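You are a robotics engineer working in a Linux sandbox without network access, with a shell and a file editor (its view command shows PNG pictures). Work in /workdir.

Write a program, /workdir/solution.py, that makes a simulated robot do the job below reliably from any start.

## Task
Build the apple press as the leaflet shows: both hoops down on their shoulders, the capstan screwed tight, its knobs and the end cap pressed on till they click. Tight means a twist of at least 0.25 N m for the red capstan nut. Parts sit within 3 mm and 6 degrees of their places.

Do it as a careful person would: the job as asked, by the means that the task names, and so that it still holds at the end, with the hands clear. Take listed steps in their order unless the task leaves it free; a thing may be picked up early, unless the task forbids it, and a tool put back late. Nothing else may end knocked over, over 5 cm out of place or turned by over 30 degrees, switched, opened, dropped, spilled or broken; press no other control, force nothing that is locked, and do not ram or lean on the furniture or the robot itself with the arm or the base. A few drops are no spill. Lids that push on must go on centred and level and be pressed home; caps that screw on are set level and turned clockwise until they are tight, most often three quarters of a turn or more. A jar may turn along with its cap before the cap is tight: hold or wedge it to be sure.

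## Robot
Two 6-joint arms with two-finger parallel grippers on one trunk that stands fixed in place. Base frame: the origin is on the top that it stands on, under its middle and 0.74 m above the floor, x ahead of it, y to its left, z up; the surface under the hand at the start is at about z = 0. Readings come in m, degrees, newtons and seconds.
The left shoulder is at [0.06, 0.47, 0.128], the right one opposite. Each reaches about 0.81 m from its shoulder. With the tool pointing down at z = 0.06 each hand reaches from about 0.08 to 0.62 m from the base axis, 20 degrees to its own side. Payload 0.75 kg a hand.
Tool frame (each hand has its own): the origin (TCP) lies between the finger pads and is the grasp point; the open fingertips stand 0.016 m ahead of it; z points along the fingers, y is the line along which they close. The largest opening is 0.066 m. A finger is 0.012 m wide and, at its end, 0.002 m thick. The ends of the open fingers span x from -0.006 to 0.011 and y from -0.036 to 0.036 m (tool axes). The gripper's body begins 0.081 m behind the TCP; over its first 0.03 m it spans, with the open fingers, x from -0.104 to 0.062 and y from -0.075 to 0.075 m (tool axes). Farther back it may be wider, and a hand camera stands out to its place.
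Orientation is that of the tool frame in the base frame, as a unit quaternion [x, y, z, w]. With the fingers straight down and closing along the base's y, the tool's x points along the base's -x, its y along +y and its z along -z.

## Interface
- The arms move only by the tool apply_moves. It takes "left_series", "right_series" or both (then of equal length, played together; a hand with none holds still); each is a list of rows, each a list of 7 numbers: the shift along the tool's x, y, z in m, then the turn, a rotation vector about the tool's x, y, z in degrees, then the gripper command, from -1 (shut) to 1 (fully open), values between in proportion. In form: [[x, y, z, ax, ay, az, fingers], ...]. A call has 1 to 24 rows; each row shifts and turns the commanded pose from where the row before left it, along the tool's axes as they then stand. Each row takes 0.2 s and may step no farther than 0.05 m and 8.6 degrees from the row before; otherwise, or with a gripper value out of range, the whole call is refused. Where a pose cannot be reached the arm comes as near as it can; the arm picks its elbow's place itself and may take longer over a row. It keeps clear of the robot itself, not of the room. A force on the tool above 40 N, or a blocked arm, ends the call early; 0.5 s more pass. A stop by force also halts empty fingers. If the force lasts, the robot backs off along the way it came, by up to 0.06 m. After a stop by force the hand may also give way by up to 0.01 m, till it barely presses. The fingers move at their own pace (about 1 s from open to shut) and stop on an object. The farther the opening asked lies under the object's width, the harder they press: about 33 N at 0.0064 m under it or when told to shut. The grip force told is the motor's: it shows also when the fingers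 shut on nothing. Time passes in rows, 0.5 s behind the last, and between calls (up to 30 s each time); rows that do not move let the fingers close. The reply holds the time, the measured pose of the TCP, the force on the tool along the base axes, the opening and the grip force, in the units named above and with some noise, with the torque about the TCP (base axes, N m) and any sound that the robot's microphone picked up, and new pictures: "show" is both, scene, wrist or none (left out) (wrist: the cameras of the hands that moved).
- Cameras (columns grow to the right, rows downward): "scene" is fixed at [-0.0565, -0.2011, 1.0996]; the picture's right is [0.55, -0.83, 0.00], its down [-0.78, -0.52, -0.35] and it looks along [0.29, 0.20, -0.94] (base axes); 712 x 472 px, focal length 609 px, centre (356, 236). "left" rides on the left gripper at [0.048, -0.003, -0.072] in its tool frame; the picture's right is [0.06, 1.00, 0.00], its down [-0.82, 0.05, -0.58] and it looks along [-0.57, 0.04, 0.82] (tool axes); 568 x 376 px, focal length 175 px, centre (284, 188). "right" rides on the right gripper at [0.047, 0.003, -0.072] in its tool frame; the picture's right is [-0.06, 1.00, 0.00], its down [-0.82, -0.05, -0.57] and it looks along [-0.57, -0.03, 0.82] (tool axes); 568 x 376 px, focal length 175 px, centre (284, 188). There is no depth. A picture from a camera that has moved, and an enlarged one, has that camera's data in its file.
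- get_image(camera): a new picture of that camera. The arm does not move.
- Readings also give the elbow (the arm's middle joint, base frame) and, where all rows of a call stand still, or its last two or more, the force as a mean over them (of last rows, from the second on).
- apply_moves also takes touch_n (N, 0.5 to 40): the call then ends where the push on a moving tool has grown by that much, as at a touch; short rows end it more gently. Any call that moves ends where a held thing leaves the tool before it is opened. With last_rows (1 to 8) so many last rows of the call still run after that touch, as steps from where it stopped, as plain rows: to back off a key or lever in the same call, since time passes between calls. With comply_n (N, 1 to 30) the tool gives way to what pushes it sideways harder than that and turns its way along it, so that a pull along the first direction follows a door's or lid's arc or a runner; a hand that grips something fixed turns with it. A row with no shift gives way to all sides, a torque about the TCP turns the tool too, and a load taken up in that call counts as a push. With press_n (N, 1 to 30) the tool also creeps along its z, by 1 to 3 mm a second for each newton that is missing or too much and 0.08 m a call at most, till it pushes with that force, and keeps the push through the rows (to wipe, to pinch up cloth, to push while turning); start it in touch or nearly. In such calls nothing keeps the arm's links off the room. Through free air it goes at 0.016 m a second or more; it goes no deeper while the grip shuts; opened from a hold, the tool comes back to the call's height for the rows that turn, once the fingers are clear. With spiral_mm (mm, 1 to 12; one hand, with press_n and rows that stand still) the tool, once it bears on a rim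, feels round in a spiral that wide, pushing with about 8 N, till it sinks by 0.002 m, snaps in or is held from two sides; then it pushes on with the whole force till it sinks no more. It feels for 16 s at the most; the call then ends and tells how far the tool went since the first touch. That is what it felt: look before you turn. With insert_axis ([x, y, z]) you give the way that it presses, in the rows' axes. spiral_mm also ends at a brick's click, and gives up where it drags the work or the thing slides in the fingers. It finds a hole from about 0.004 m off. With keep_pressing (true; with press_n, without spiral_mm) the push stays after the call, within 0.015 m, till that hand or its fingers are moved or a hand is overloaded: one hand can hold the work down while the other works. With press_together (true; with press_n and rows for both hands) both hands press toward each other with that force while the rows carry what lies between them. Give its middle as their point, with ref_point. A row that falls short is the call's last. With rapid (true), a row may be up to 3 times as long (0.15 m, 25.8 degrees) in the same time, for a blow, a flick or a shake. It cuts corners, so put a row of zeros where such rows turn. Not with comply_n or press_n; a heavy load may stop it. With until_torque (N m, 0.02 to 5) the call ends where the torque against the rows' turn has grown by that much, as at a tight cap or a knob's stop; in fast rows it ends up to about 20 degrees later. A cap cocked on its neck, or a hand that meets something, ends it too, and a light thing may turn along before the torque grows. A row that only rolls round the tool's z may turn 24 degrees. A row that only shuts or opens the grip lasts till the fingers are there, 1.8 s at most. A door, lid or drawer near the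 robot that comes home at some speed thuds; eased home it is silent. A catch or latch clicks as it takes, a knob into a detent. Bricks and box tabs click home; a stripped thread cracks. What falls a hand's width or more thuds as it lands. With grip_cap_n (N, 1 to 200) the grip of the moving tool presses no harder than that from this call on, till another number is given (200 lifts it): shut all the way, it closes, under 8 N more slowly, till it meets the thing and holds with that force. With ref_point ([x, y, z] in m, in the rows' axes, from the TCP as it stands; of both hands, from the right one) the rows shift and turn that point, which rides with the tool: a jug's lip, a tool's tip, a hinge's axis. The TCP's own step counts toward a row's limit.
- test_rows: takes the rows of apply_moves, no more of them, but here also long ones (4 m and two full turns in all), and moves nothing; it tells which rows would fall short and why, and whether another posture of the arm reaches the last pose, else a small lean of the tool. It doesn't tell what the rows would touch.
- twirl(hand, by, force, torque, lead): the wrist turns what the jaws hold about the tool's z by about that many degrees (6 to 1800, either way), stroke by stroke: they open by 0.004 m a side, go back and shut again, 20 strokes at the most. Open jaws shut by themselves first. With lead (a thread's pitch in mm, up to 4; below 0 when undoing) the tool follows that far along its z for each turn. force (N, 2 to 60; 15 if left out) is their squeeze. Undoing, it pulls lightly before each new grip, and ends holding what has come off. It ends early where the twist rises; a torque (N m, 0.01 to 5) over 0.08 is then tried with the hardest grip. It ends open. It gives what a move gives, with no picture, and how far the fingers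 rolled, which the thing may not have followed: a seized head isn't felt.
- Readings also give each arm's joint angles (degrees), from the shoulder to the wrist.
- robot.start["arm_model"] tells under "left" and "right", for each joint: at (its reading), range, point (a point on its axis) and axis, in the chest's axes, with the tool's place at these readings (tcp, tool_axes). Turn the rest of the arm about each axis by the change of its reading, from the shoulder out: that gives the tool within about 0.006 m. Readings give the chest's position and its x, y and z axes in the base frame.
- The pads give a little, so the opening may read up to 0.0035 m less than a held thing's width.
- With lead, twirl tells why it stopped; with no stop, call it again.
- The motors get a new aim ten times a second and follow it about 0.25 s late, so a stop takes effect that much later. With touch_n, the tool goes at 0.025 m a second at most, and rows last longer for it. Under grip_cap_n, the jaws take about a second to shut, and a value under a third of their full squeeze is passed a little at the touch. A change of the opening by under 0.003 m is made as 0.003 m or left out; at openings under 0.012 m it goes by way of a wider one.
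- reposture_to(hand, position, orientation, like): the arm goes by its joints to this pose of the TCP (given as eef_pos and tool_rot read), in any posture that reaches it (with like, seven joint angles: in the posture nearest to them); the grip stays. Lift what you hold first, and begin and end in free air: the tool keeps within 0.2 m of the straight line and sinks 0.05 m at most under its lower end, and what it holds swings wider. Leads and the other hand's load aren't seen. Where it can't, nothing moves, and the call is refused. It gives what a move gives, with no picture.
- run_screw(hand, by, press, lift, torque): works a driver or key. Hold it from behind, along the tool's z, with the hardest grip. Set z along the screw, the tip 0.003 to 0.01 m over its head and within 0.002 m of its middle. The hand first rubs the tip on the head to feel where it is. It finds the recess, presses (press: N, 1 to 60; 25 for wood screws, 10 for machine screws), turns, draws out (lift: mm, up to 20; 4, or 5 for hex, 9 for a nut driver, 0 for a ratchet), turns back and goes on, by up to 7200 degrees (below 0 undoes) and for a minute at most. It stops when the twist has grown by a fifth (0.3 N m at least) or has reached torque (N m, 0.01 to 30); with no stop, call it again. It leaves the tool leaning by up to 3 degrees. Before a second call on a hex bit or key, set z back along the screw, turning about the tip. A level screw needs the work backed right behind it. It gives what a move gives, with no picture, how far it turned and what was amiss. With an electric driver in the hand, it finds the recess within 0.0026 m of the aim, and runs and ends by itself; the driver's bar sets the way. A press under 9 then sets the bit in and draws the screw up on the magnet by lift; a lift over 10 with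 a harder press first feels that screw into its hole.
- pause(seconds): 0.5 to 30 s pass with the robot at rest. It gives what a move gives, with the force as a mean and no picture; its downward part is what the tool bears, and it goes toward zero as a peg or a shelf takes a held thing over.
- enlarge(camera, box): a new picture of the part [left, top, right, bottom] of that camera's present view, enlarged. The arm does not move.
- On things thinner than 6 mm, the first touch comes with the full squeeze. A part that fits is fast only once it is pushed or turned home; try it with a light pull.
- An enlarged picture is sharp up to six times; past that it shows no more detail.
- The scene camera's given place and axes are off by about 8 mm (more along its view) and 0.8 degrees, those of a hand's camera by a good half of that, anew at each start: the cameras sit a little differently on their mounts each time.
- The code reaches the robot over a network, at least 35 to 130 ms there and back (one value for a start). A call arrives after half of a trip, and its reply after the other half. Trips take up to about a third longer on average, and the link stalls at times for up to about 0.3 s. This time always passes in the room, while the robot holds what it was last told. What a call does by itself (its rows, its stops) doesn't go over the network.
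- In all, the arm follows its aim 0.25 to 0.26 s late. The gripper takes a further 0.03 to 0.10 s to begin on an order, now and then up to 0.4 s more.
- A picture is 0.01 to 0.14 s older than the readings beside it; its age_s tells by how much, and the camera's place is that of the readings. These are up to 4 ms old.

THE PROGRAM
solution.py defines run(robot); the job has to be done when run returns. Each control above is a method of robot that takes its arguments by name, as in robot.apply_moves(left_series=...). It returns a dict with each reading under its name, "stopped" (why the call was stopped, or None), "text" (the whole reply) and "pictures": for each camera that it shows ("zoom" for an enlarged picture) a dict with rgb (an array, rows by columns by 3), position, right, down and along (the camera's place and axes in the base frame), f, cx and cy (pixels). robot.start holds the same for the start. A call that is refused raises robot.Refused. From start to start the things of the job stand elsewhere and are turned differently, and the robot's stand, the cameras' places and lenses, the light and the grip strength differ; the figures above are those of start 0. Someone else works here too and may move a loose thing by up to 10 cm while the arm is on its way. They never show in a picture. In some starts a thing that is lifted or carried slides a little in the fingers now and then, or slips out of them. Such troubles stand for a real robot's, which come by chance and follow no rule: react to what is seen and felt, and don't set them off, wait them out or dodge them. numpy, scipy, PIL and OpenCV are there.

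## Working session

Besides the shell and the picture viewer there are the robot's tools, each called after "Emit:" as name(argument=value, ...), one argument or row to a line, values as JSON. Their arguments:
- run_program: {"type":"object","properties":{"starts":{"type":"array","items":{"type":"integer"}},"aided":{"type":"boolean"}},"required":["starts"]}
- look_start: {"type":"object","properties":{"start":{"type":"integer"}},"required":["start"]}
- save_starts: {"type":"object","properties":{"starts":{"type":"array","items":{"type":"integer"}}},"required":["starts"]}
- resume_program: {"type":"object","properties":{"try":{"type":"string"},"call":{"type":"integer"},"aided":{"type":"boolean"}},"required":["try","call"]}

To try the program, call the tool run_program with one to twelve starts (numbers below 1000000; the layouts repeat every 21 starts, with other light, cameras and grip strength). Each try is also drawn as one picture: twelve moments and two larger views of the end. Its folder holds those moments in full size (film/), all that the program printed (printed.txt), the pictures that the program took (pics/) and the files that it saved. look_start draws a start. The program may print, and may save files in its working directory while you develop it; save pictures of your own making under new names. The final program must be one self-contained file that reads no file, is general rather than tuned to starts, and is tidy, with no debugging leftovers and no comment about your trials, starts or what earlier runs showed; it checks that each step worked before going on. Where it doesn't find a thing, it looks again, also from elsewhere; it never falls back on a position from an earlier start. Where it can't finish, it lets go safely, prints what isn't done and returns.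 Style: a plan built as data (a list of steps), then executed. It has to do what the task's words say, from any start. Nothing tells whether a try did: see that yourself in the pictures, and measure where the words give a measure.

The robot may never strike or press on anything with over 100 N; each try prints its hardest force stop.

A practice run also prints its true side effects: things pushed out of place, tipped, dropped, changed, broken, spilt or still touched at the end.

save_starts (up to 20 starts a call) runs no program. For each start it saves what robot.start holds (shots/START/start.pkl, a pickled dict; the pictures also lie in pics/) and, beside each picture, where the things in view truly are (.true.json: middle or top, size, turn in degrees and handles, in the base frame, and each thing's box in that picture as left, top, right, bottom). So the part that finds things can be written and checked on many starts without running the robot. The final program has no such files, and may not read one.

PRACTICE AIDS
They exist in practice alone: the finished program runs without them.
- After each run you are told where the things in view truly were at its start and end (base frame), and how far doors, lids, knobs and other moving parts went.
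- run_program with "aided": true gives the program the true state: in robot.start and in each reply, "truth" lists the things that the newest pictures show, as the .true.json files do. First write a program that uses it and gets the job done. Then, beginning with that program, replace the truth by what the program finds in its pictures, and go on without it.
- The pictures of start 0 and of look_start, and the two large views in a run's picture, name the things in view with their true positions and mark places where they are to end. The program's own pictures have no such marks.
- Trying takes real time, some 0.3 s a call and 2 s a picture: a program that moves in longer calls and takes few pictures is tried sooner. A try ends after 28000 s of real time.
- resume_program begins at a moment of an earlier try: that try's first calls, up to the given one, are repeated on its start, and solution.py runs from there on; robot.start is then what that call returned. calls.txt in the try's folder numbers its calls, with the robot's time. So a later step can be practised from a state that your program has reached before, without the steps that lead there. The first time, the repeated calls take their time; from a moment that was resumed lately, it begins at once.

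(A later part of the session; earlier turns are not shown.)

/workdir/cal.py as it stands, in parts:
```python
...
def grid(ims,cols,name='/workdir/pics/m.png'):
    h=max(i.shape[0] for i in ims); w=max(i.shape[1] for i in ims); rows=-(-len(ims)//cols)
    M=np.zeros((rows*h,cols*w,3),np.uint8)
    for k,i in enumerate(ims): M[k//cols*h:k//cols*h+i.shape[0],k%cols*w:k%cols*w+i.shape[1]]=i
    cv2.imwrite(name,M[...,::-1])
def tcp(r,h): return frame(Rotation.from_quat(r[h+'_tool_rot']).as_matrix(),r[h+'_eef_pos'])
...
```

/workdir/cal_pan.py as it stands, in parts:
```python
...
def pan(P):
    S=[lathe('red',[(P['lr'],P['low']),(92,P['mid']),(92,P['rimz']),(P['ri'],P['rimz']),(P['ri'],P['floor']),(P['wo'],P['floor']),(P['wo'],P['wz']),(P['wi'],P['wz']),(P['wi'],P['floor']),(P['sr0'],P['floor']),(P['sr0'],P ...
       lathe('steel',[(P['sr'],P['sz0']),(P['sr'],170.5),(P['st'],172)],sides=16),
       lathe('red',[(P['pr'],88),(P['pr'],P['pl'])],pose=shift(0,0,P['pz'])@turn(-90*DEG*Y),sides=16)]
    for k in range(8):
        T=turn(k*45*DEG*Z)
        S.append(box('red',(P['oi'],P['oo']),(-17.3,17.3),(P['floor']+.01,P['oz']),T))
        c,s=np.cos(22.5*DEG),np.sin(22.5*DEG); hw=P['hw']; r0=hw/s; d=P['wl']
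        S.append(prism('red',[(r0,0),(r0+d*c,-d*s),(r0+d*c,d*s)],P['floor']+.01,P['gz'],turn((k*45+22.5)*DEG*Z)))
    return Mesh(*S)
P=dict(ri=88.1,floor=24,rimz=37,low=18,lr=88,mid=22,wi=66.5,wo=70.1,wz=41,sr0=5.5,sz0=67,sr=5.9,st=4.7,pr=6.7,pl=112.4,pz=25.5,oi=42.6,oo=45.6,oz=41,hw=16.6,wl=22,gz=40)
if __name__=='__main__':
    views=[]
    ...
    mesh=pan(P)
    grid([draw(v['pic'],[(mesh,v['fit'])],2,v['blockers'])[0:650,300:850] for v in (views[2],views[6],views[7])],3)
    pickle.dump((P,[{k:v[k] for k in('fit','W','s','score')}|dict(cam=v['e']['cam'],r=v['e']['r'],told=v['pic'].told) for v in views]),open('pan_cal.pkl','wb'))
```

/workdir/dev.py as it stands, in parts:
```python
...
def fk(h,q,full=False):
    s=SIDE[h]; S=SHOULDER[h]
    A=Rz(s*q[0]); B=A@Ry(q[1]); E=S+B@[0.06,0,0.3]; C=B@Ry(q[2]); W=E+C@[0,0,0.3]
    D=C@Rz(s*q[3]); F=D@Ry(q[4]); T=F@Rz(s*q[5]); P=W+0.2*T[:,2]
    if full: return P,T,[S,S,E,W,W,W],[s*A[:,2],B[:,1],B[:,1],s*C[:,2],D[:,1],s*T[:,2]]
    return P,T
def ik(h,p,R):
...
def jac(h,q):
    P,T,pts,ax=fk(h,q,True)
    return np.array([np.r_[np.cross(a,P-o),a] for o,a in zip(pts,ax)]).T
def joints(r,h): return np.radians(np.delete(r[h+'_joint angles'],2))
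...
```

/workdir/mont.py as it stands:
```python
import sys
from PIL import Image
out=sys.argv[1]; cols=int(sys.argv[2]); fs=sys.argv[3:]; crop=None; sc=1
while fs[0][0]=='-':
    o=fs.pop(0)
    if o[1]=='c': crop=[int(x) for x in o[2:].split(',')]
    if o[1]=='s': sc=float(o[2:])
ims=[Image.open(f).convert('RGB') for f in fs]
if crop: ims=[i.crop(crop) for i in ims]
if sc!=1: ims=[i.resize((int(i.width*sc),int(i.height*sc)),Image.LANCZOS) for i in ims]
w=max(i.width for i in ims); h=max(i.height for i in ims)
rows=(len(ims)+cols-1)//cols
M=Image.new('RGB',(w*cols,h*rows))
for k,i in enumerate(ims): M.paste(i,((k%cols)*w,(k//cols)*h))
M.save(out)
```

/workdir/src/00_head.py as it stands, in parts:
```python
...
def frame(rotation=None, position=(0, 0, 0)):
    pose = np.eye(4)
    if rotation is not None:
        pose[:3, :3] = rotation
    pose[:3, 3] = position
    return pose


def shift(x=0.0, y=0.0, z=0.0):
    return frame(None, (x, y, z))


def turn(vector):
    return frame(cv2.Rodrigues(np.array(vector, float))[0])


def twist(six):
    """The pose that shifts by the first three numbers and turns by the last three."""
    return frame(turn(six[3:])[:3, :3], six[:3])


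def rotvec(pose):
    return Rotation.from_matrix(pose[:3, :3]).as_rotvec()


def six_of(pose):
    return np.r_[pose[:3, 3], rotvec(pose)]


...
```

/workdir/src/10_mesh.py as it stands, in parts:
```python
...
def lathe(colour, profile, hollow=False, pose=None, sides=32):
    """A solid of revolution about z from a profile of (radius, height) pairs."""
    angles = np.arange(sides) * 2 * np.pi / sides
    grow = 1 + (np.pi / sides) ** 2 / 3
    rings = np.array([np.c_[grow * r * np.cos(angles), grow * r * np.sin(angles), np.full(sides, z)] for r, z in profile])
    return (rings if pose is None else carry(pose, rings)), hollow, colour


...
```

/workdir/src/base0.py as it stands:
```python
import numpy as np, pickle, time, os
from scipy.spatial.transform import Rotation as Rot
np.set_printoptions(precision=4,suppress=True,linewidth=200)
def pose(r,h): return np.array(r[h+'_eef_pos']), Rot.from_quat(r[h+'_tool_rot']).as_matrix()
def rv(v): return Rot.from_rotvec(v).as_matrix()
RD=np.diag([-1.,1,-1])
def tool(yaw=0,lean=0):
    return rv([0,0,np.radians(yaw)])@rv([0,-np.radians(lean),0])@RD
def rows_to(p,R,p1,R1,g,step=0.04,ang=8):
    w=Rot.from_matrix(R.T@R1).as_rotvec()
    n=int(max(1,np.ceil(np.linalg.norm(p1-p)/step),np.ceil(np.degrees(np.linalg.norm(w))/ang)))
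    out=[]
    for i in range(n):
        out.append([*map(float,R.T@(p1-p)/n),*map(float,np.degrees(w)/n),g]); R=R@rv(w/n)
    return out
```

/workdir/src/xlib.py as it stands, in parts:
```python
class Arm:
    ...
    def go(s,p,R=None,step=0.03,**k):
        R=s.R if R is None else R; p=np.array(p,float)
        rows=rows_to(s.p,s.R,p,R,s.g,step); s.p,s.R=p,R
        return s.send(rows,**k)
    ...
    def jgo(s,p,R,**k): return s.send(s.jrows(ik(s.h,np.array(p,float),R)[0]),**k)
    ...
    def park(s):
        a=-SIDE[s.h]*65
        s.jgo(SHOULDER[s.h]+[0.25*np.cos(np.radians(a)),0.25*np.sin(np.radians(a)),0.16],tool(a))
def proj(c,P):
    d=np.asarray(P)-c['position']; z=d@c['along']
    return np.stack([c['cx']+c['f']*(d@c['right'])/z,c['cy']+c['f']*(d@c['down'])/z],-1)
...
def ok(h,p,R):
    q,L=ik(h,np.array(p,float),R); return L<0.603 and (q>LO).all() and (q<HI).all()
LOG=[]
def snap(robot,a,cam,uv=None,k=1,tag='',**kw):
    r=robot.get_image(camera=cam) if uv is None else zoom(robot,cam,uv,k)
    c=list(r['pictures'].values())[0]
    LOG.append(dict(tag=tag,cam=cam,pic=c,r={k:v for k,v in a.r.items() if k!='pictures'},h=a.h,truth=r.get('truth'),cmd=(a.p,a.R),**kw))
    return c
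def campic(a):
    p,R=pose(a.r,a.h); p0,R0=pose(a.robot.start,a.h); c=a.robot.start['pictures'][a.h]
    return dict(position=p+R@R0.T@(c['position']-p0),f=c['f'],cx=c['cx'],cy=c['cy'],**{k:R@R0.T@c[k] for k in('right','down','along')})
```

View /workdir/pics/m.png

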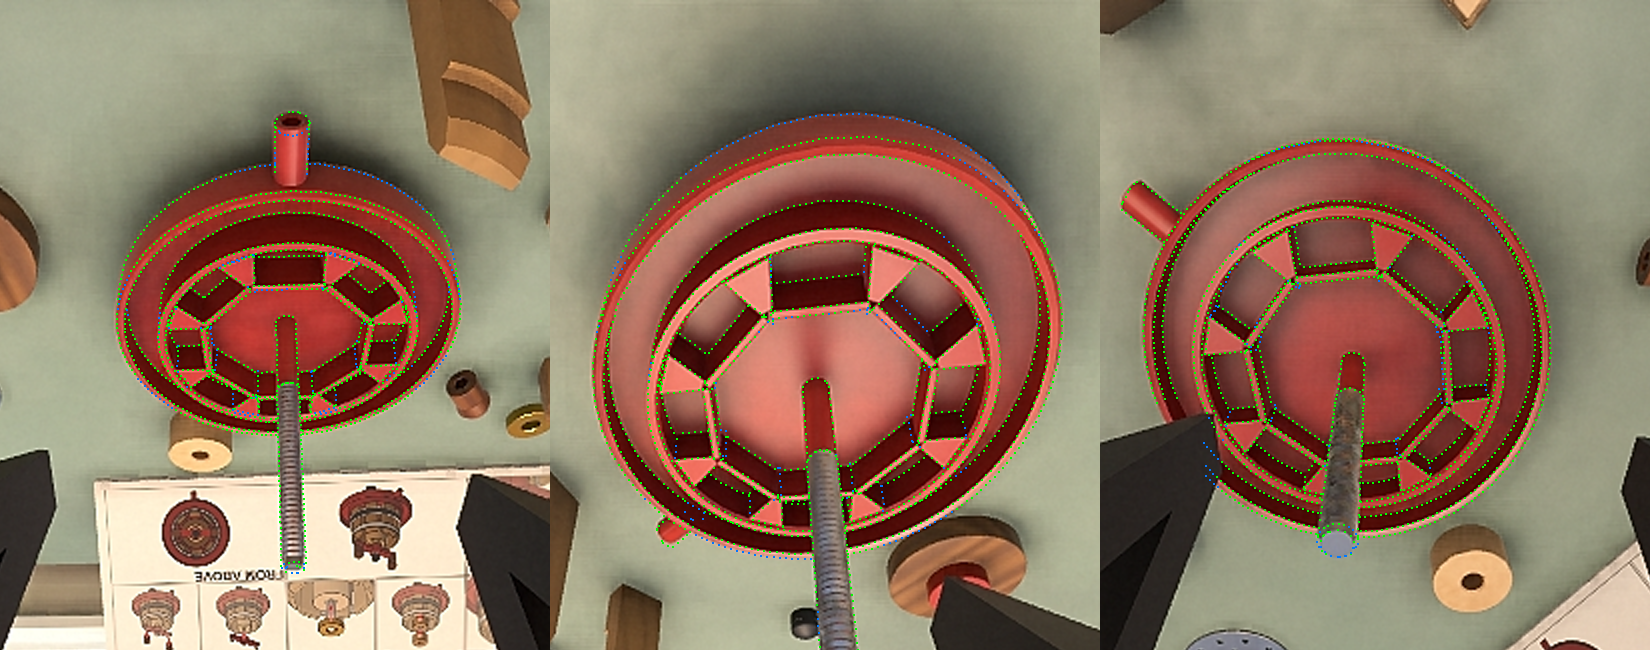

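```bash
cd /workdir; python3 - <<'E'
s=open('cal_pan.py').read()
s=s.replace("(P['sr'],170.5)","(P['sr'],172-P['ch'])").replace("(P['wi'],P['floor']),(P['sr0'],P['floor'])","(P['wi'],P['floor']),(44.5,P['floor']),(P['sr0'],P['floor'])")
s=s.replace("(44.5,P['floor']),","")
s=s.replace("    for k in range(8):","    S.append(lathe('red',[(P['oi']/np.cos(22.5*DEG)/1.0514+.05,P['floor']),(P['oi']/np.cos(22.5*DEG)/1.0514+.05,P['fi'])],sides=8,pose=turn(22.5*DEG*Z)))\n    for k in range(8):",1)
a=s.index("P=dict("); b=s.index("if __name__")
s=s[:a]+"P=dict(ch=3,fi=29,ri=88,floor=25.5,rimz=40,low=20,lr=88,mid=22,wi=66.4,wo=70.1,wz=44,sr0=5.5,sz0=70,sr=5.9,st=4.5,pr=6.7,pl=112.4,pz=28.5,oi=42.8,oo=45.5,oz=44,hw=16.7,wl=22,gz=43)\n"+s[b:]
s=s.replace("[0:650,300:850] for v in (views[2],views[6],views[7])],3)","[150:650,400:750] for v in (views[2],views[4],views[5],views[7])],4)")
open('cal_pan.py','w').write(s)
E
python3 cal_pan.py | tail -3; cat > kin_err.py <<'E'
from cal import *
import dev
P,V=pickle.load(open('pan_cal.pkl','rb'))
for s in (4,6):
  for h in ('scene','left','right'):
    print(s,h)
    for v in [v for v in V if v['s']==s and v['cam']==h][:14]:
        cam=v['W']@inv(v['fit'])
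        if h=='scene': print(1000*(cam-v['told'])[:3,3],rotvec(cam@inv(v['told']))/DEG); continue
        T=tcp(v['r'],h); true=cam@inv(v['told'])@T; q=dev.joints(v['r'],h)
        dq=np.linalg.solve(dev.jac(h,q),np.r_[(true-T)[:3,3],rotvec(true@inv(T))])
        print('q',(q/DEG).round(0),'dp',(1000*(true-T)[:3,3]).round(1),'dr',(rotvec(true@inv(T))/DEG).round(1),'tool',(six_of(inv(T)@true)*np.r_[[1000]*3,[1/DEG]*3]).round(1),'dq',(dq/DEG).round(1))
E
python3 kin_err.py | sed 's/  */ /g'
```

```text
{'ch': 8.01, 'fi': 24.92, 'ri': 87.92, 'floor': 23.59, 'rimz': 38.26, 'low': 20.0, 'lr': 88.0, 'mid': 21.67, 'wi': 66.42, 'wo': 70.02, 'wz': 42.35, 'sr0': 5.51, 'sz0': 68.9, 'sr': 5.89, 'st': 4.78, 'pr': 6.73, 'pl': 112.32, 'pz': 26.94, 'oi': 42.63, 'oo': 45.49, 'oz': 42.22, 'hw': 16.75, 'wl': 22.63, 'gz': 41.36}
sd {'ch': 1.05, 'fi': 0.32, 'ri': 0.02, 'floor': 0.16, 'rimz': 0.15, 'low': 5.0, 'lr': 5.0, 'mid': 0.22, 'wi': 0.03, 'wo': 0.03, 'wz': 0.15, 'sr0': 0.07, 'sz0': 0.25, 'sr': 0.03, 'st': 0.05, 'pr': 0.06, 'pl': 0.1, 'pz': 0.24, 'oi': 0.04, 'oo': 0.03, 'oz': 0.15, 'hw': 0.03, 'wl': 0.08, 'gz': 0.15}
[0.534 0.566 0.66  0.76 ]
4 scene
[-2.08 4.2842 11.4562] [ 0.1463 -0.3599 0.2957]
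4 left
q [ 58. 24. 39. 0. 117. -5.] dp [ 0.2 -1.1 2. ] dr [ 1.7 -2.2 -1.7] tool [-1.1 -0.3 -2. -2.7 0.5 1.7] dq [ 1.3 1. -2.1 -3.1 1.3 -1.9]
q [ 91. 23. 62. -32. 95. 86.] dp [-2.9 -5.4 4.1] dr [ 1.2 -2.8 -2.6] tool [ 0.1 -5.5 -5. 0.3 -2.8 2.9] dq [ 1.4 1. -1.4 -2.9 0.6 -2.2]
q [ 65. 36. 33. -0. 111. 93.] dp [ 0.5 -5.8 1.2] dr [ 1.3 -2.1 -2.1] tool [ 2.3 -5.4 -1.2 -0.1 -2.5 2.1] dq [ 1.2 3.2 -5.9 -2.7 3. -1.8]
q [ 54. 30. 43. 5. 102. -45.] dp [ 1.6 1.2 -0.3] dr [ 1.7 -2.7 -2.3] tool [ 1.5 1.3 0.1 -2.1 2.2 2.5] dq [ 1. 0. -0.2 -3.2 0.2 -2.2]
q [ 53. 32. 43. 0. 104. -64.] dp [2.2 0.9 1.6] dr [ 1.9 -2.6 -2.3] tool [ 1.8 1.6 -1.6 -1.5 2.8 2.3] dq [ 1. 0.3 -0.8 -3.3 0.5 -2.1]
q [ 37. 39. 36. 28. 110. -97.] dp [ 3.1 0.2 -4.9] dr [ 1.6 -2.6 -1.8] tool [4.6 1.7 3.2 0.6 3. 1.8] dq [ 0.8 0.7 -1.3 -3.2 0.3 -1.9]
q [ 56. 30. 44. 0. 107. 5.] dp [-0.8 -1.1 1.1] dr [ 1.8 -2.4 -2.2] tool [-0.3 -1.3 -1.1 -3.1 -0.1 2.2] dq [ 1.4 0.5 -1. -3.2 0.7 -1.7]
q [ 62. 13. 50. -2. 114. 24.] dp [-0.4 -0.8 1.9] dr [ 1.5 -2.6 -1.8] tool [-0.4 -0.9 -1.9 -2.6 -1.1 2. ] dq [ 1.6 0.4 -0.9 -3.2 0.6 -1.8]
q [ 61. 25. 47. -0. 108. 15.] dp [-0.2 -1.4 1.7] dr [ 1.6 -2.4 -2.3] tool [-0.8 -1.1 -1.7 -2.9 -0.5 2.3] dq [ 1.3 0.7 -1.6 -3. 1. -1.9]
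q [ 88. 31. 41. -29. 104. 77.] dp [-2.8 -4.4 4.9] dr [ 1.2 -2.7 -2.1] tool [-0. -4.5 -5.5 -0.2 -2.6 2.5] dq [ 1.3 1.7 -3. -3. 1.4 -2.7]
q [ 59. 32. 37. -0. 111. 44.] dp [-0.7 -3.2 1. ] dr [ 1.7 -2.3 -2.1] tool [-0.1 -3.3 -1. -2.2 -1.8 2.1] dq [ 1.4 1.4 -2.7 -3. 1.5 -1.8]
q [64. 14. 66. -2. 96. 20.] dp [ 0. -0.3 1.2] dr [ 1.6 -2.8 -2.6] tool [-0.3 -0.2 -1.1 -2.8 -0.9 2.8] dq [ 1.4 0.2 -0.5 -3.1 0.4 -1.8]
q [ 63. 44. 22. -0. 115. 123.] dp [ 1.6 -6.1 0.9] dr [ 1.2 -2. -1.9] tool [ 4.4 -4.4 -0.9 1.1 -2. 1.9] dq [ 1. 6.6 -12.8 -2.6 6.4 -1.9]
q [ 54. 20. 50. -0. 108. 6.] dp [-0.1 -0.9 1.5] dr [ 2. -2.4 -2.1] tool [-0.7 -0.7 -1.5 -3.1 -0.2 2.3] dq [ 1.5 0.5 -1.2 -3.3 0.8 -1.8]
4 right
q [ 66. 16. 63. -0. 101. 28.] dp [ 5. -1. -6.6] dr [-0.9 -0.1 0.5] tool [-3.4 -3.8 6.6 0.7 0.5 -0.5] dq [-0.5 0.6 0.4 -0.4 -0.2 -1. ]
q [ 48. 15. 68. 8. 88. -40.] dp [ 2.7 2.6 -7.4] dr [-1.8 -0.1 0.7] tool [-0.9 -2.7 7.8 -0. 1.8 -0.7] dq [ 0.5 1.7 -1.3 -1.2 1. -0.2]
q [ 64. 40. 21. -1. 120. -3.] dp [ 3.8 0.2 -7. ] dr [-1.2 0.1 0.1] tool [-1.7 -3.3 7.1 0.4 1.1 -0.1] dq [-0.2 1.8 -1.9 -0.5 1.2 -0.6]
q [ 56. 41. 26. -2. 115. -37.] dp [ 2.6 0.7 -7.8] dr [-1.7 -0.1 0.2] tool [-0.9 -2.5 7.7 0. 1.7 -0.2] dq [ 0.2 2.2 -2.5 -1.2 1.6 -0.5]
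q [ 58. 30. 43. -0. 108. 63.] dp [ 4.1 -1.9 -7.1] dr [-0.8 -0.2 0.4] tool [-4.3 -1.5 7.1 0.7 -0.3 -0.4] dq [-0.3 0. 1.4 -0.6 -0.9 -0.8]
q [ 55. -5. 89. 7. 76. -22.] dp [ 4.7 2.6 -6.6] dr [-1.5 -0.1 0.8] tool [-1. -3.9 7.5 0.2 1.4 -1. ] dq [-0. 1.6 -0.9 -0.7 0.5 -0.9]
q [ 61. 34. 26. -0. 120. 43.] dp [ 4.6 -1.1 -6.7] dr [-0.7 0.1 0.1] tool [-4. -2.4 6.8 0.7 0.3 -0.1] dq [-0.4 -0.2 1.9 -0.3 -1. -0.7]
q [ 78. 2. 82. -19. 79. 46.] dp [ 8.7 0.8 -3.6] dr [-0.7 -0.3 0.8] tool [-5.4 -3.9 6.8 0.3 0.1 -1. ] dq [-1.2 0.6 -0.1 0.1 -0.6 -1.9]
q [ 54. 43. 23. -0. 114. -57.] dp [ 1.3 1.3 -7.7] dr [-1.8 -0.3 0.1] tool [-0.8 -1.6 7.7 -0.3 1.8 -0.1] dq [ 0.5 2.4 -3. -1.5 1.8 -0.2]
q [ 41. 18. 62. 11. 87. -42.] dp [ 2.4 3.1 -7.4] dr [-1.9 -0.1 0.6] tool [-1.1 -2. 8. 0.1 1.9 -0.7] dq [ 0.7 1.8 -1.6 -1.5 1.1 0.1]
q [ 56. 40. 24. -0. 117. -2.] dp [ 3.8 0.5 -7.4] dr [-1.3 0.1 0.1] tool [-2.5 -2.8 7.4 0.6 1.2 -0.1] dq [-0.1 2.1 -2.4 -0.7 1.4 -0.5]
q [ 66. -11. 111. -14. 50. 25.] dp [ 7.8 3. -4.3] dr [-1.3 -0.2 1.1] tool [-4. -3.6 7.7 0.3 0.8 -1.5] dq [-1.1 1.7 -1.1 0.7 0. -2.8]
q [ 49. 23. 52. -0. 105. -60.] dp [ 2.3 1. -6.8] dr [-1.9 -0.2 0.4] tool [-0.2 -2.5 6.8 -0.4 1.9 -0.4] dq [ 0.5 1.4 -0.9 -1.4 0.8 -0.3]
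q [ 50. 2. 90. 9. 62. -22.] dp [ 4.7 4.2 -7.4] dr [-1.7 -0.1 1.1] tool [-1.6 -2.8 9.1 0.1 1.5 -1.3] dq [ 0.2 2.1 -1.6 -0.8 0.9 -0.8]
6 scene
[2.693 8.0132 4.0661] [ 0.2548 0.0538 -0.1608]
6 left
q [ 70. 25. 40. -0. 115. -4.] dp [ 1.8 2.8 -0.2] dr [ 2.1 -0.2 -4.4] tool [ 2.2 2.5 0.2 -0.7 1.9 4.4] dq [ 0. 1.5 -2.5 -0.9 2.8 -4.8]
q [102. 24. 63. -31. 93. 86.] dp [7.6 3.4 0.3] dr [ 4.4 -0.8 -2.4] tool [-5.7 5.1 3.2 -2.6 0.2 4.3] dq [-0.8 1. -1.7 0. 2.7 -5.4]
q [ 77. 39. 31. -0. 110. 93.] dp [ 7.1 4.2 -0.9] dr [ 2.5 0.9 -4.4] tool [-8. 2.1 1. -2.7 0.1 4.5] dq [-1. 3.3 -5.9 0.3 5.2 -5.3]
q [ 66. 34. 39. 5. 102. -45.] dp [ 0.4 4.3 -1.5] dr [ 1.2 -0.6 -4.4] tool [ 4.3 -1.3 1. 0.4 1.3 4.4] dq [ 0. 0. 0.1 -0.7 1.1 -4.5]
q [ 65. 34. 44. -0. 103. -64.] dp [ 0.1 4.6 -1.2] dr [ 1.3 0.1 -4.5] tool [ 3.7 -2.8 1.3 0.8 1. 4.5] dq [-0. -0.1 0.5 -0.5 0.8 -4.6]
q [ 50. 46. 26. 28. 113. -94.] dp [-0.5 6.8 -1.1] dr [-1.1 -0.6 -4.5] tool [ 2.7 -6.4 -0.2 1. 0.1 4.5] dq [-0.3 -1.9 3.9 -0.5 -0.6 -5.9]
q [ 68. 29. 47. 0. 105. 6.] dp [ 2.6 2.6 -1. ] dr [ 2.1 0. -4.5] tool [ 1. 3.5 1. -1. 1.9 4.4] dq [-0.1 1.6 -2.5 -0.8 2.9 -4.7]
q [ 75. 13. 52. -2. 111. 25.] dp [ 3.5 2.7 -0. ] dr [ 2.6 -0.3 -4.3] tool [-0.2 4.4 0.1 -1.6 1.7 4.5] dq [-0.2 1.6 -2.5 -0.7 3.1 -5. ]
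q [ 73. 27. 46. -0. 106. 15.] dp [ 3.4 2.3 -0.7] dr [ 2.3 0. -4.5] tool [ 0.1 4.1 0.7 -1.2 2. 4.5] dq [-0.2 2. -3.2 -0.7 3.4 -4.9]
q [ 98. 30. 44. -28. 101. 77.] dp [7.1 3.4 0.1] dr [ 4.2 -0.5 -2.7] tool [-5.5 5. 2.7 -2.5 0.6 4.3] dq [-0.9 1.6 -2.9 -0. 3.3 -5.7]
q [ 71. 30. 42. -0. 107. 44.] dp [ 4.5 2.4 -1.3] dr [ 2.5 0.3 -4.5] tool [-3. 4.2 1.4 -2.1 1.4 4.5] dq [-0.4 2.6 -4.2 -0.5 4.1 -5.1]
q [77. 17. 64. -2. 95. 21.] dp [ 3.5 2.5 -0.6] dr [ 2.5 -0.3 -4.3] tool [ 0.1 4.3 0.6 -1.3 1.8 4.5] dq [-0.2 1.4 -2. -0.6 2.8 -4.8]
q [ 63. 32. 39. -0. 108. -45.] dp [-0.2 4. -0.5] dr [ 1.5 -0.1 -4.4] tool [ 3.8 -1.4 0.5 0.4 1.4 4.4] dq [ 0.1 0.3 -0.4 -0.8 1.4 -4.5]
q [ 66. 18. 55. -1. 104. 7.] dp [ 2.2 1.9 -0.6] dr [ 2.3 -0.1 -4.3] tool [ 0.5 2.8 0.6 -1.1 1.9 4.4] dq [ 0. 1.6 -2.4 -0.9 2.8 -4.6]
6 right
q [ 67. 28. 52. -1. 100. -131.] dp [-3.9 -6.3 3. ] dr [0.5 3.2 2. ] tool [-5.6 4.8 -3. 1.4 -2.9 -2. ] dq [-1.1 -1.1 1.2 3.2 0.7 -2.6]
q [ 72. 11. 78. -12. 84. -122.] dp [-3.8 -6.1 -0.8] dr [-0.5 3.3 1. ] tool [-5.3 4.9 -0.4 0.6 -3.3 -0.9] dq [-1.2 -0.5 0.3 3.3 1.2 -2.5]
q [ 73. 4. 66. -1. 111. 43.] dp [ 3.5 -5.9 3.9] dr [-0. 3.8 2.5] tool [-0.1 -6.9 -3.7 -1.8 3.2 -2.6] dq [-2.7 0.1 -0.9 3.7 1.9 -4. ]
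q [74. -2. 74. -5. 95. 16.] dp [ 2.3 -3.8 2.9] dr [-0.5 3.3 2.3] tool [ 1.1 -4. -3.2 -3. 2.2 -1.7] dq [-2.7 0.5 -1.6 4.1 2.1 -4. ]
q [77. -2. 86. -1. 95. 32.] dp [ 1.5 -5.3 3.8] dr [-0.2 3.8 1.7] tool [ 2.6 -4.8 -3.7 -2.6 2.8 -1.8] dq [-2.6 -0.2 -0.6 3.7 1.7 -4. ]
q [ 40. 36. 35. 21. 114. -100.] dp [-1.1 -3.9 8.7] dr [2.3 2.1 2.8] tool [-1.9 4. -8.5 -0.1 -3. -2.9] dq [-1.3 0.8 -2.5 3.4 2.7 -2.2]
q [ 69. 35. 37. -1. 109. 152.] dp [ 0.2 -11. 3.7] dr [0.7 3.3 2.4] tool [-11. -1. -3.5 3.1 1. -2.5] dq [-1.8 -2.9 4.4 3.4 -1. -3.1]
q [ 71. 18. 59. -1. 107. -0.] dp [ 2.6 -3.4 3.1] dr [0.2 3.9 2.1] tool [ 2.5 -3.6 -2.9 -3.6 1.1 -2.3] dq [-2.1 0.5 -1.4 3.6 1.9 -3.4]
q [78. 14. 68. -1. 99. 54.] dp [ 3.8 -6.4 3.8] dr [-0.2 3.9 1.9] tool [-0.8 -7.5 -3.6 -1.5 3.6 -2. ] dq [-2.4 -0.4 -0.2 3.8 1.5 -3.8]
q [ 58. 22. 56. -2. 102. -55.] dp [-0.6 -0.8 3.2] dr [0.6 3.4 2. ] tool [ 0.7 0.8 -3.2 -2.8 -1.9 -2.1] dq [-1.4 1. -2.3 3.2 2.5 -2.8]
q [ 63. 28. 51. -0. 102. 142.] dp [ -0.5 -10.2 3.1] dr [1. 3.3 2. ] tool [-10. -2.4 -3. 3. 1.6 -2. ] dq [-1.9 -1.9 2.6 3.4 -0.1 -3.2]
q [ 59. 26. 43. 7. 108. 119.] dp [ 1.3 -10.5 4. ] dr [1.3 2.8 2.8] tool [-9. -4.6 -5.1 2. 2.6 -2.6] dq [-2.2 -1.7 2.2 3.5 0.2 -3.7]
q [ 62. 43. 25. -0. 112. -150.] dp [-2.8 -7.8 3.6] dr [0.7 2.8 2.6] tool [-6.5 5.1 -3.6 2.1 -2. -2.6] dq [-1.2 -3.1 5.2 3.1 -1.4 -2.6]
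q [ 59. 21. 49. 0. 111. -65.] dp [-1.4 -1.7 4. ] dr [0.5 3.2 2.6] tool [ 0.6 2.1 -4. -2.4 -2.2 -2.6] dq [-1.3 1. -2.4 3.2 2.6 -2.8]
```

View /workdir/pics/m.png

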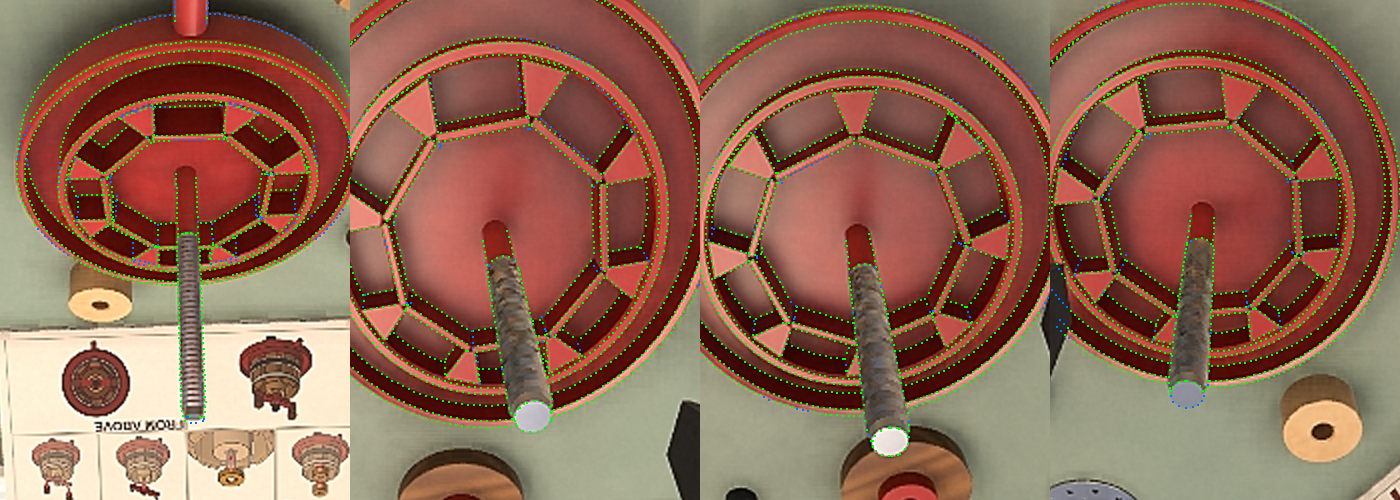

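```bash
cd /workdir; cat > kin_err.py <<'E'
from cal import *
import dev
from scipy.optimize import least_squares
P,V=pickle.load(open('pan_cal.pkl','rb'))
def FK(h,q): p,R=dev.fk(h,q); return frame(R,p)
for s in (4,6,8):
  for h in ('left','right'):
    vs=[v for v in V if v['s']==s and v['cam']==h]
    for v in vs:
        T=tcp(v['r'],h); v['q']=dev.ik(h,T[:3,3],T[:3,:3])[0]; v['mount']=inv(T)@v['told']; v['J']=dev.jac(h,v['q'])
        v['tau']=v['J'].T@np.r_[v['r'][h+'_mean force'],v['r'][h+'_ft_torque']]
        P_,T_,pts,ax=dev.fk(h,v['q'],True)
        com=[((pts[1]+pts[2])/2+0,0.9,1),((pts[2]+pts[3])/2,0.8,2),(P_-0.12*T_[:,2]-0.02*T_[:,0],0.8,5)]
        v['g']=np.array([sum(np.cross(c-pts[j],[0,0,-9.8*m])@ax[j] for c,m,k in com if k>=j) for j in range(6)])
    mount=vs[0]['mount']
    for mode in ('off','off+pan','off+pan+grav','off+pan+grav+scale'):
        def res(x,raw=False):
            out=[]
            for v in vs:
                q=v['q']+x[:6]
                if 'grav' in mode: q=q+x[18:24]*v['g']
                if 'scale' in mode: q=q+x[24:30]*(v['q']-vs[0]['q'])
                W=v['W']@twist(x[12:18]) if 'pan' in mode else v['W']
                e=six_of(inv(W)@FK(h,q)@twist(x[6:12])@mount@v['fit']@shift(0,0,0.04)@shift(0,0,-0.04))
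                out.append(np.r_[e[:3]/MM,e[3:]/DEG])
            if raw: return np.array(out)
            return np.r_[(np.array(out)/[.3,.3,.4,.15,.15,.15]).ravel(),x[:6]/.05,x[6:9]/.004,x[9:12]/.008,x[12:15]/.002,x[15:17]/.001,x[17]/.02,x[18:24]/.01,x[24:]/.02]
        x=least_squares(res,np.zeros(30),loss='soft_l1').x
        print(s,h,mode,'rms',np.sqrt((res(x,True)**2).mean(0)).round(2),'dq',(x[:6]/DEG).round(1),'mount',(x[6:9]/MM).round(1),(x[9:12]/DEG).round(1),'pan',(x[12:15]/MM).round(1),(x[18:24]/DEG).round(2) if 'grav' in mode else '',x[24:].round(3) if 'scale' in mode else '')
E
python3 kin_err.py | sed 's/  */ /g'
```

```text
4 left off rms [0.47 0.36 0.35 0.11 0.12 0.06] dq [ 1. 0.2 0.2 -3. -0.6 -2.1] mount [ 2. -1.6 -4. ] [-0.2 0.2 0. ] pan [0. 0. 0.] 
4 left off+pan rms [0.23 0.26 0.34 0.08 0.1 0.06] dq [ 1. 0.1 0.4 -3. -0.5 -2.1] mount [ 2.6 -1.5 -2.9] [-0.2 0.1 0. ] pan [-0.6 1.2 -1.1] 
4 left off+pan+grav rms [0.23 0.26 0.32 0.07 0.1 0.06] dq [ 1. -0.2 0.4 -3. -0.5 -2.1] mount [ 2.5 -1.5 -2.5] [-0.2 0.1 0. ] pan [-0.8 1.6 -1. ] [0. 0.02 0.01 0.17 0.19 0. ] 
4 left off+pan+grav+scale rms [0.24 0.2 0.23 0.07 0.09 0.06] dq [ 1. 0.2 0.5 -3. -0.3 -2.1] mount [ 2.3 -1.6 -2. ] [-0.2 0.1 0. ] pan [-0.9 1.9 -0.8] [ 0. -0.03 -0.06 0.27 0.14 -0. ] [0.003 0.01 0.006 0.003 0.003 0. ]
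4 right off rms [0.28 0.28 0.35 0.11 0.08 0.08] dq [ 0.2 0.2 -0.2 -1.2 0.4 -0.4] mount [-2.8 -1.4 6.8] [-0.6 0.6 -0. ] pan [0. 0. 0.] 
4 right off+pan rms [0.28 0.25 0.27 0.09 0.08 0.08] dq [ 0.2 0.2 -0.2 -1.2 0.5 -0.3] mount [-2.4 -1. 6.7] [-0.5 0.6 -0. ] pan [-0.4 -0.7 0.1] 
4 right off+pan+grav rms [0.27 0.22 0.3 0.09 0.08 0.08] dq [ 0.2 0.3 0.4 -1.2 0.4 -0.3] mount [-2.5 -1.1 7. ] [-0.5 0.6 -0. ] pan [-0.3 -0.5 -0.6] [ 0. -0.02 -0.13 0.08 0.2 0. ] 
4 right off+pan+grav+scale rms [0.21 0.17 0.27 0.08 0.08 0.08] dq [ 0.2 0.2 -0. -1.2 0.6 -0.3] mount [-2.8 -1. 7.4] [-0.5 0.5 -0. ] pan [-0.3 -0.5 -0.4] [ 0. -0. -0.06 0.43 0.44 0. ] [ 0.002 0.005 0.006 0.005 0.006 -0. ]
6 left off rms [0.41 0.32 0.39 0.11 0.13 0.07] dq [-0.5 0.3 -0.4 -0.1 1.8 -4.9] mount [-3. -1.2 0.6] [-0.7 0.2 0.1] pan [0. 0. 0.] 
6 left off+pan rms [0.29 0.24 0.41 0.07 0.1 0.06] dq [-0.5 0.2 -0.2 -0.1 1.7 -4.4] mount [-2.6 -2. 1.3] [-0.8 0.1 0.1] pan [-0.4 0.7 -1.1] 
6 left off+pan+grav rms [0.27 0.25 0.36 0.07 0.1 0.06] dq [-0.5 0.1 -0.8 -0.1 1.8 -4.4] mount [-2.6 -2.1 1.3] [-0.8 0.1 0.1] pan [-0.5 0.8 -0.6] [ 0. 0.02 0.12 -0.05 0.06 0. ] 
6 left off+pan+grav+scale rms [0.19 0.17 0.24 0.07 0.09 0.06] dq [-0.5 0.5 -0.9 -0.1 2.2 -4.4] mount [-2.8 -2.1 2.7] [-0.8 0.2 0.1] pan [-0.5 1. -0.7] [ 0. -0.03 0.05 -0.02 -0.08 -0. ] [ 0.004 0.012 0.008 0.002 0.004 -0. ]
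6 right off rms [0.62 0.43 0.61 0.12 0.1 0.08] dq [-1.7 -0.3 -0.2 3.4 1.5 -2.9] mount [-3.4 -2.2 -0.3] [-0.2 0.3 -0.1] pan [0. 0. 0.] 
6 right off+pan rms [0.33 0.35 0.44 0.09 0.07 0.07] dq [-1.6 0. -0.3 3.4 1.3 -2.3] mount [-3.6 -1.5 -1.2] [-0.2 0.3 -0. ] pan [ 0.4 2.1 -0.7] 
6 right off+pan+grav rms [0.29 0.36 0.42 0.09 0.08 0.07] dq [-1.6 0.2 -0.7 3.4 1.3 -2.3] mount [-3.5 -1.5 -2. ] [-0.2 0.3 -0. ] pan [ 0.4 2.6 -0.2] [ 0. -0.01 0.08 -0.36 -0.21 0.01] 
6 right off+pan+grav+scale rms [0.27 0.28 0.38 0.09 0.08 0.07] dq [-1.6 -0.7 0.2 3.4 1.4 -2.3] mount [-3.6 -1.6 -1. ] [-0.2 0.3 -0. ] pan [ 0.4 2.1 -0.2] [ 0. 0.12 -0.21 -0.21 -0.1 -0.01] [ 0.003 -0.006 0.007 0.002 0.004 -0. ]
8 left off rms [0.84 0.77 0.99 0.23 0.22 0.12] dq [-0.8 0.7 -0.6 -0.1 3.2 1.7] mount [ 5.8 2.7 -7. ] [-0.4 0.3 -0. ] pan [0. 0. 0.] 
8 left off+pan rms [0.3 0.32 0.46 0.15 0.08 0.08] dq [-1. 0.6 -0.4 0.1 3.4 2.7] mount [ 8. 0.4 -6.9] [-0.5 0.1 -0.1] pan [-1.6 3.3 -0.7] 
8 left off+pan+grav rms [0.31 0.32 0.38 0.13 0.08 0.09] dq [-1. 0.3 -1.5 0.1 3.6 2.7] mount [ 8. 0.4 -6.9] [-0.5 0.1 -0.1] pan [-1.7 3.8 -0.3] [-0. 0.04 0.3 -0.01 -0.29 0.01] 
8 left off+pan+grav+scale rms [0.23 0.27 0.28 0.15 0.08 0.08] dq [-1. 0.7 -1.7 0.1 3.7 2.6] mount [ 7.8 0.4 -6.5] [-0.6 0.1 -0. ] pan [-1.3 2.3 -0.6] [-0. 0.01 0.24 -0.15 -0.17 0. ] [-0.002 0.005 0.008 -0.002 0.005 -0.002]
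8 right off rms [0.43 0.38 0.77 0.1 0.08 0.1 ] dq [-1.5 -0.8 0.9 3.9 -0.8 3.1] mount [ 1.4 1. -4.3] [-0. 0. 0.1] pan [0. 0. 0.] 
8 right off+pan rms [0.22 0.29 0.32 0.07 0.07 0.1 ] dq [-1.4 -0.3 0.6 3.9 -1.1 3.3] mount [ 0.9 1. -5.4] [-0. 0.1 0.1] pan [ 1.5 3.1 -1.2] 
8 right off+pan+grav rms [0.23 0.29 0.31 0.07 0.07 0.1 ] dq [-1.4 -0.6 0.6 3.9 -1. 3.3] mount [ 0.9 1. -5.6] [-0. 0.1 0.1] pan [ 1.3 2.3 -0.3] [-0. 0.02 0.02 0.09 -0.05 0.01] 
8 right off+pan+grav+scale rms [0.17 0.23 0.27 0.07 0.07 0.09] dq [-1.5 -1.3 0.9 3.9 -0.6 3.2] mount [ 0.7 1. -3.6] [-0. 0. 0.1] pan [ 0.9 1.5 -0.2] [ 0. 0.1 -0.16 0.25 0.17 0.01] [0.007 0. 0.007 0.007 0.002 0. ]
```

```bash
cd /workdir
cat src/base0.py src/kin.py src/xlib.py > solution.py; cat >> solution.py <<'E'
def run(robot):
    rng=np.random.default_rng(1)
    L,R=Arm(robot,'left'),Arm(robot,'right')
    for a in (L,R):
        a.go([*a.p[:2],max(a.p[2],0.25)]); a.park()
    c=snap(robot,L,'scene',tag='scene'); truth=LOG[-1]['truth']
    pan=np.array([t for t in truth if 'pan' in t['name']][0]['centre'])*[1,1,0]+[0.01,0,0]
    snap(robot,L,'scene',proj(c,pan+[0,0,0.04]),4,'pan')
    def back(uv,z):
        d=c['along']+c['right']*(uv[0]-c['cx'])/c['f']+c['down']*(uv[1]-c['cy'])/c['f']; return c['position']+d*(z-c['position'][2])/d[2]
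    T=[('knob',back((253,342),.01),R),('cap',back((489,405),.01),R),('capstan',back((376,394),.015),R),('knob',back((467,373),.01),R)]
    for t in truth:
        for k in ('drain','black','silver','wooden','washer'):
            if k in t['name']: T.append((k,np.array(t['centre']),L if t['centre'][1]>0 else R))
        if 'block' in t['name'] and t['centre'][0]>0.5: T.append(('block',np.array(t['centre']),L))
        if 'stave' in t['name']:
            snap(robot,L,'scene',proj(c,t['centre']),6,'stave',P=np.array(t['centre']))
            if t['centre'][0]>0.5 or t['centre'][0]<0.09: T.append(('stave',np.array(t['centre']),L))
    T=T[1:]
    for a in (R,L):
      for name,P,arm in T:
        if arm is not a: continue
        snap(robot,L,'scene',proj(c,P),6,name,P=P) if False else None
        n=0
        for i in range(3000):
            if n>=(6 if name in('knob','cap','capstan','stave') else 3): break
            az=a.az(P); yaw=rng.uniform(-160,160); lean=rng.uniform(-10,40) if n%2 else 0
            Rm=tool(az+yaw,lean); look=Rm@np.array([-0.2,0,1]); look/=np.linalg.norm(look)
            p=P-look*rng.uniform(0.08,0.2)
            low=0.2 if np.linalg.norm(p[:2]-pan[:2])<0.13 else 0.13 if a is L or p[1]>-0.12 else 0.07
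            if p[2]<low or not ok(a.h,p,Rm) or np.linalg.norm(p[:2])<0.2 or p[0]>0.53: continue
            n+=1
            if np.linalg.norm(p-a.p)>0.05 and a.p[2]<0.19 and ok(a.h,[*a.p[:2],0.2],a.R): a.go([*a.p[:2],0.2])
            if p[2]<0.2 and ok(a.h,[*p[:2],0.2],Rm): a.jgo([*p[:2],0.2],Rm)
            a.jgo(p,Rm)
            d=np.linalg.norm(campic(a)['position']-P); size={'knob':.04,'cap':.03,'washer':.04,'block':.06}.get(name,0.12)
            snap(robot,a,a.h,proj(campic(a),P),float(np.clip(376/175*d/(size+0.06),1.2,6)),name,P=P)
      a.jgo(a.p+[0,0,0.05],a.R) if ok(a.h,a.p+[0,0,0.05],a.R) else None
      a.park()
    for name,P,arm in T:
        if name!='stave': snap(robot,L,'scene',proj(c,P),6,name,P=P)
    pickle.dump(LOG,open('log.pkl','wb'))
E
```

```text
(no output)
```

Emit:
run_program(
  starts=[8],
  aided=true,
)

```text
start 8: the program ran to its end; ended at 250 s after 194 calls; force stops 0; side effects: none; picture: runs/008_start8/film.png
truly, at the start (base frame, m): red press pan middle [0.354, -0.038, 0.086], turned -87.0 degrees; oak stave middle [0.093, 0.292, 0.049], turned 178.0 degrees; oak stave middle [0.504, 0.085, 0.049], turned -107.0 degrees; oak stave middle [0.128, 0.025, 0.049], turned 130.0 degrees; oak stave middle [0.161, 0.169, 0.049], turned 5.0 degrees; oak stave middle [0.042, 0.17, 0.049], turned -79.0 degrees; oak stave middle [0.522, -0.024, 0.049], turned 68.0 degrees; oak stave middle [0.291, 0.17, 0.057], turned -90.0 degrees; oak stave middle [0.083, 0.239, 0.049], turned 52.0 degrees; steel drain plate middle [0.477, -0.256, 0.009], turned 93.0 degrees; black hoop middle [0.352, -0.376, 0.009], turned -89.0 degrees; silver hoop middle [0.471, 0.3, 0.007], turned -96.0 degrees; wooden press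 plate middle [0.333, -0.244, 0.014], turned -81.0 degrees; round beech block middle [0.418, 0.109, 0.014], turned 100.0 degrees; round beech block middle [0.516, 0.185, 0.014], turned -94.0 degrees; brass thrust washer middle [0.183, -0.128, 0.005], turned -69.0 degrees
truly, at the end (base frame, m): red press pan middle [0.354, -0.038, 0.086], turned -87.0 degrees; oak stave middle [0.093, 0.292, 0.049], turned 178.0 degrees; oak stave middle [0.504, 0.085, 0.049], turned -107.0 degrees; oak stave middle [0.128, 0.025, 0.049], turned 130.0 degrees; oak stave middle [0.161, 0.169, 0.049], turned 5.0 degrees; oak stave middle [0.042, 0.17, 0.049], turned -79.0 degrees; oak stave middle [0.522, -0.024, 0.049], turned 68.0 degrees; oak stave middle [0.291, 0.17, 0.057], turned -90.0 degrees; oak stave middle [0.083, 0.239, 0.049], turned 52.0 degrees; steel drain plate middle [0.477, -0.256, 0.009], turned 93.0 degrees; black hoop middle [0.352, -0.376, 0.009], turned -89.0 degrees; silver hoop middle [0.471, 0.3, 0.007], turned -96.0 degrees; wooden press plate middle [0.333, -0.244, 0.014], turned -81.0 degrees; round beech block middle [0.418, 0.109, 0.014], turned 100.0 degrees; round beech block middle [0.516, 0.185, 0.014], turned -94.0 degrees; brass thrust washer middle [0.183, -0.128, 0.005], turned -69.0 degrees
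```

```bash
cd /workdir; python3 - <<'E'
from cal import *
L=pickle.load(open('runs/008_start8/log.pkl','rb'))
from collections import Counter
print(Counter((e['tag'],e['cam']) for e in L))
ims=[e['pic']['rgb'] for e in L if e['tag'] in('knob','cap','capstan') and e['cam']!='scene']
grid([cv2.resize(i[:,60:508],None,fx=0.62,fy=0.62,interpolation=cv2.INTER_AREA) for i in ims],6)
E
```

```text
Counter({('stave', 'left'): 12, ('stave', 'scene'): 8, ('cap', 'right'): 6, ('capstan', 'right'): 6, ('knob', 'right'): 6, ('drain', 'right'): 3, ('black', 'right'): 3, ('wooden', 'right'): 3, ('washer', 'right'): 3, ('silver', 'left'): 3, ('block', 'left'): 3, ('scene', 'scene'): 1, ('pan', 'scene'): 1, ('cap', 'scene'): 1, ('capstan', 'scene'): 1, ('knob', 'scene'): 1, ('drain', 'scene'): 1, ('black', 'scene'): 1, ('silver', 'scene'): 1, ('wooden', 'scene'): 1, ('block', 'scene'): 1, ('washer', 'scene'): 1})
```

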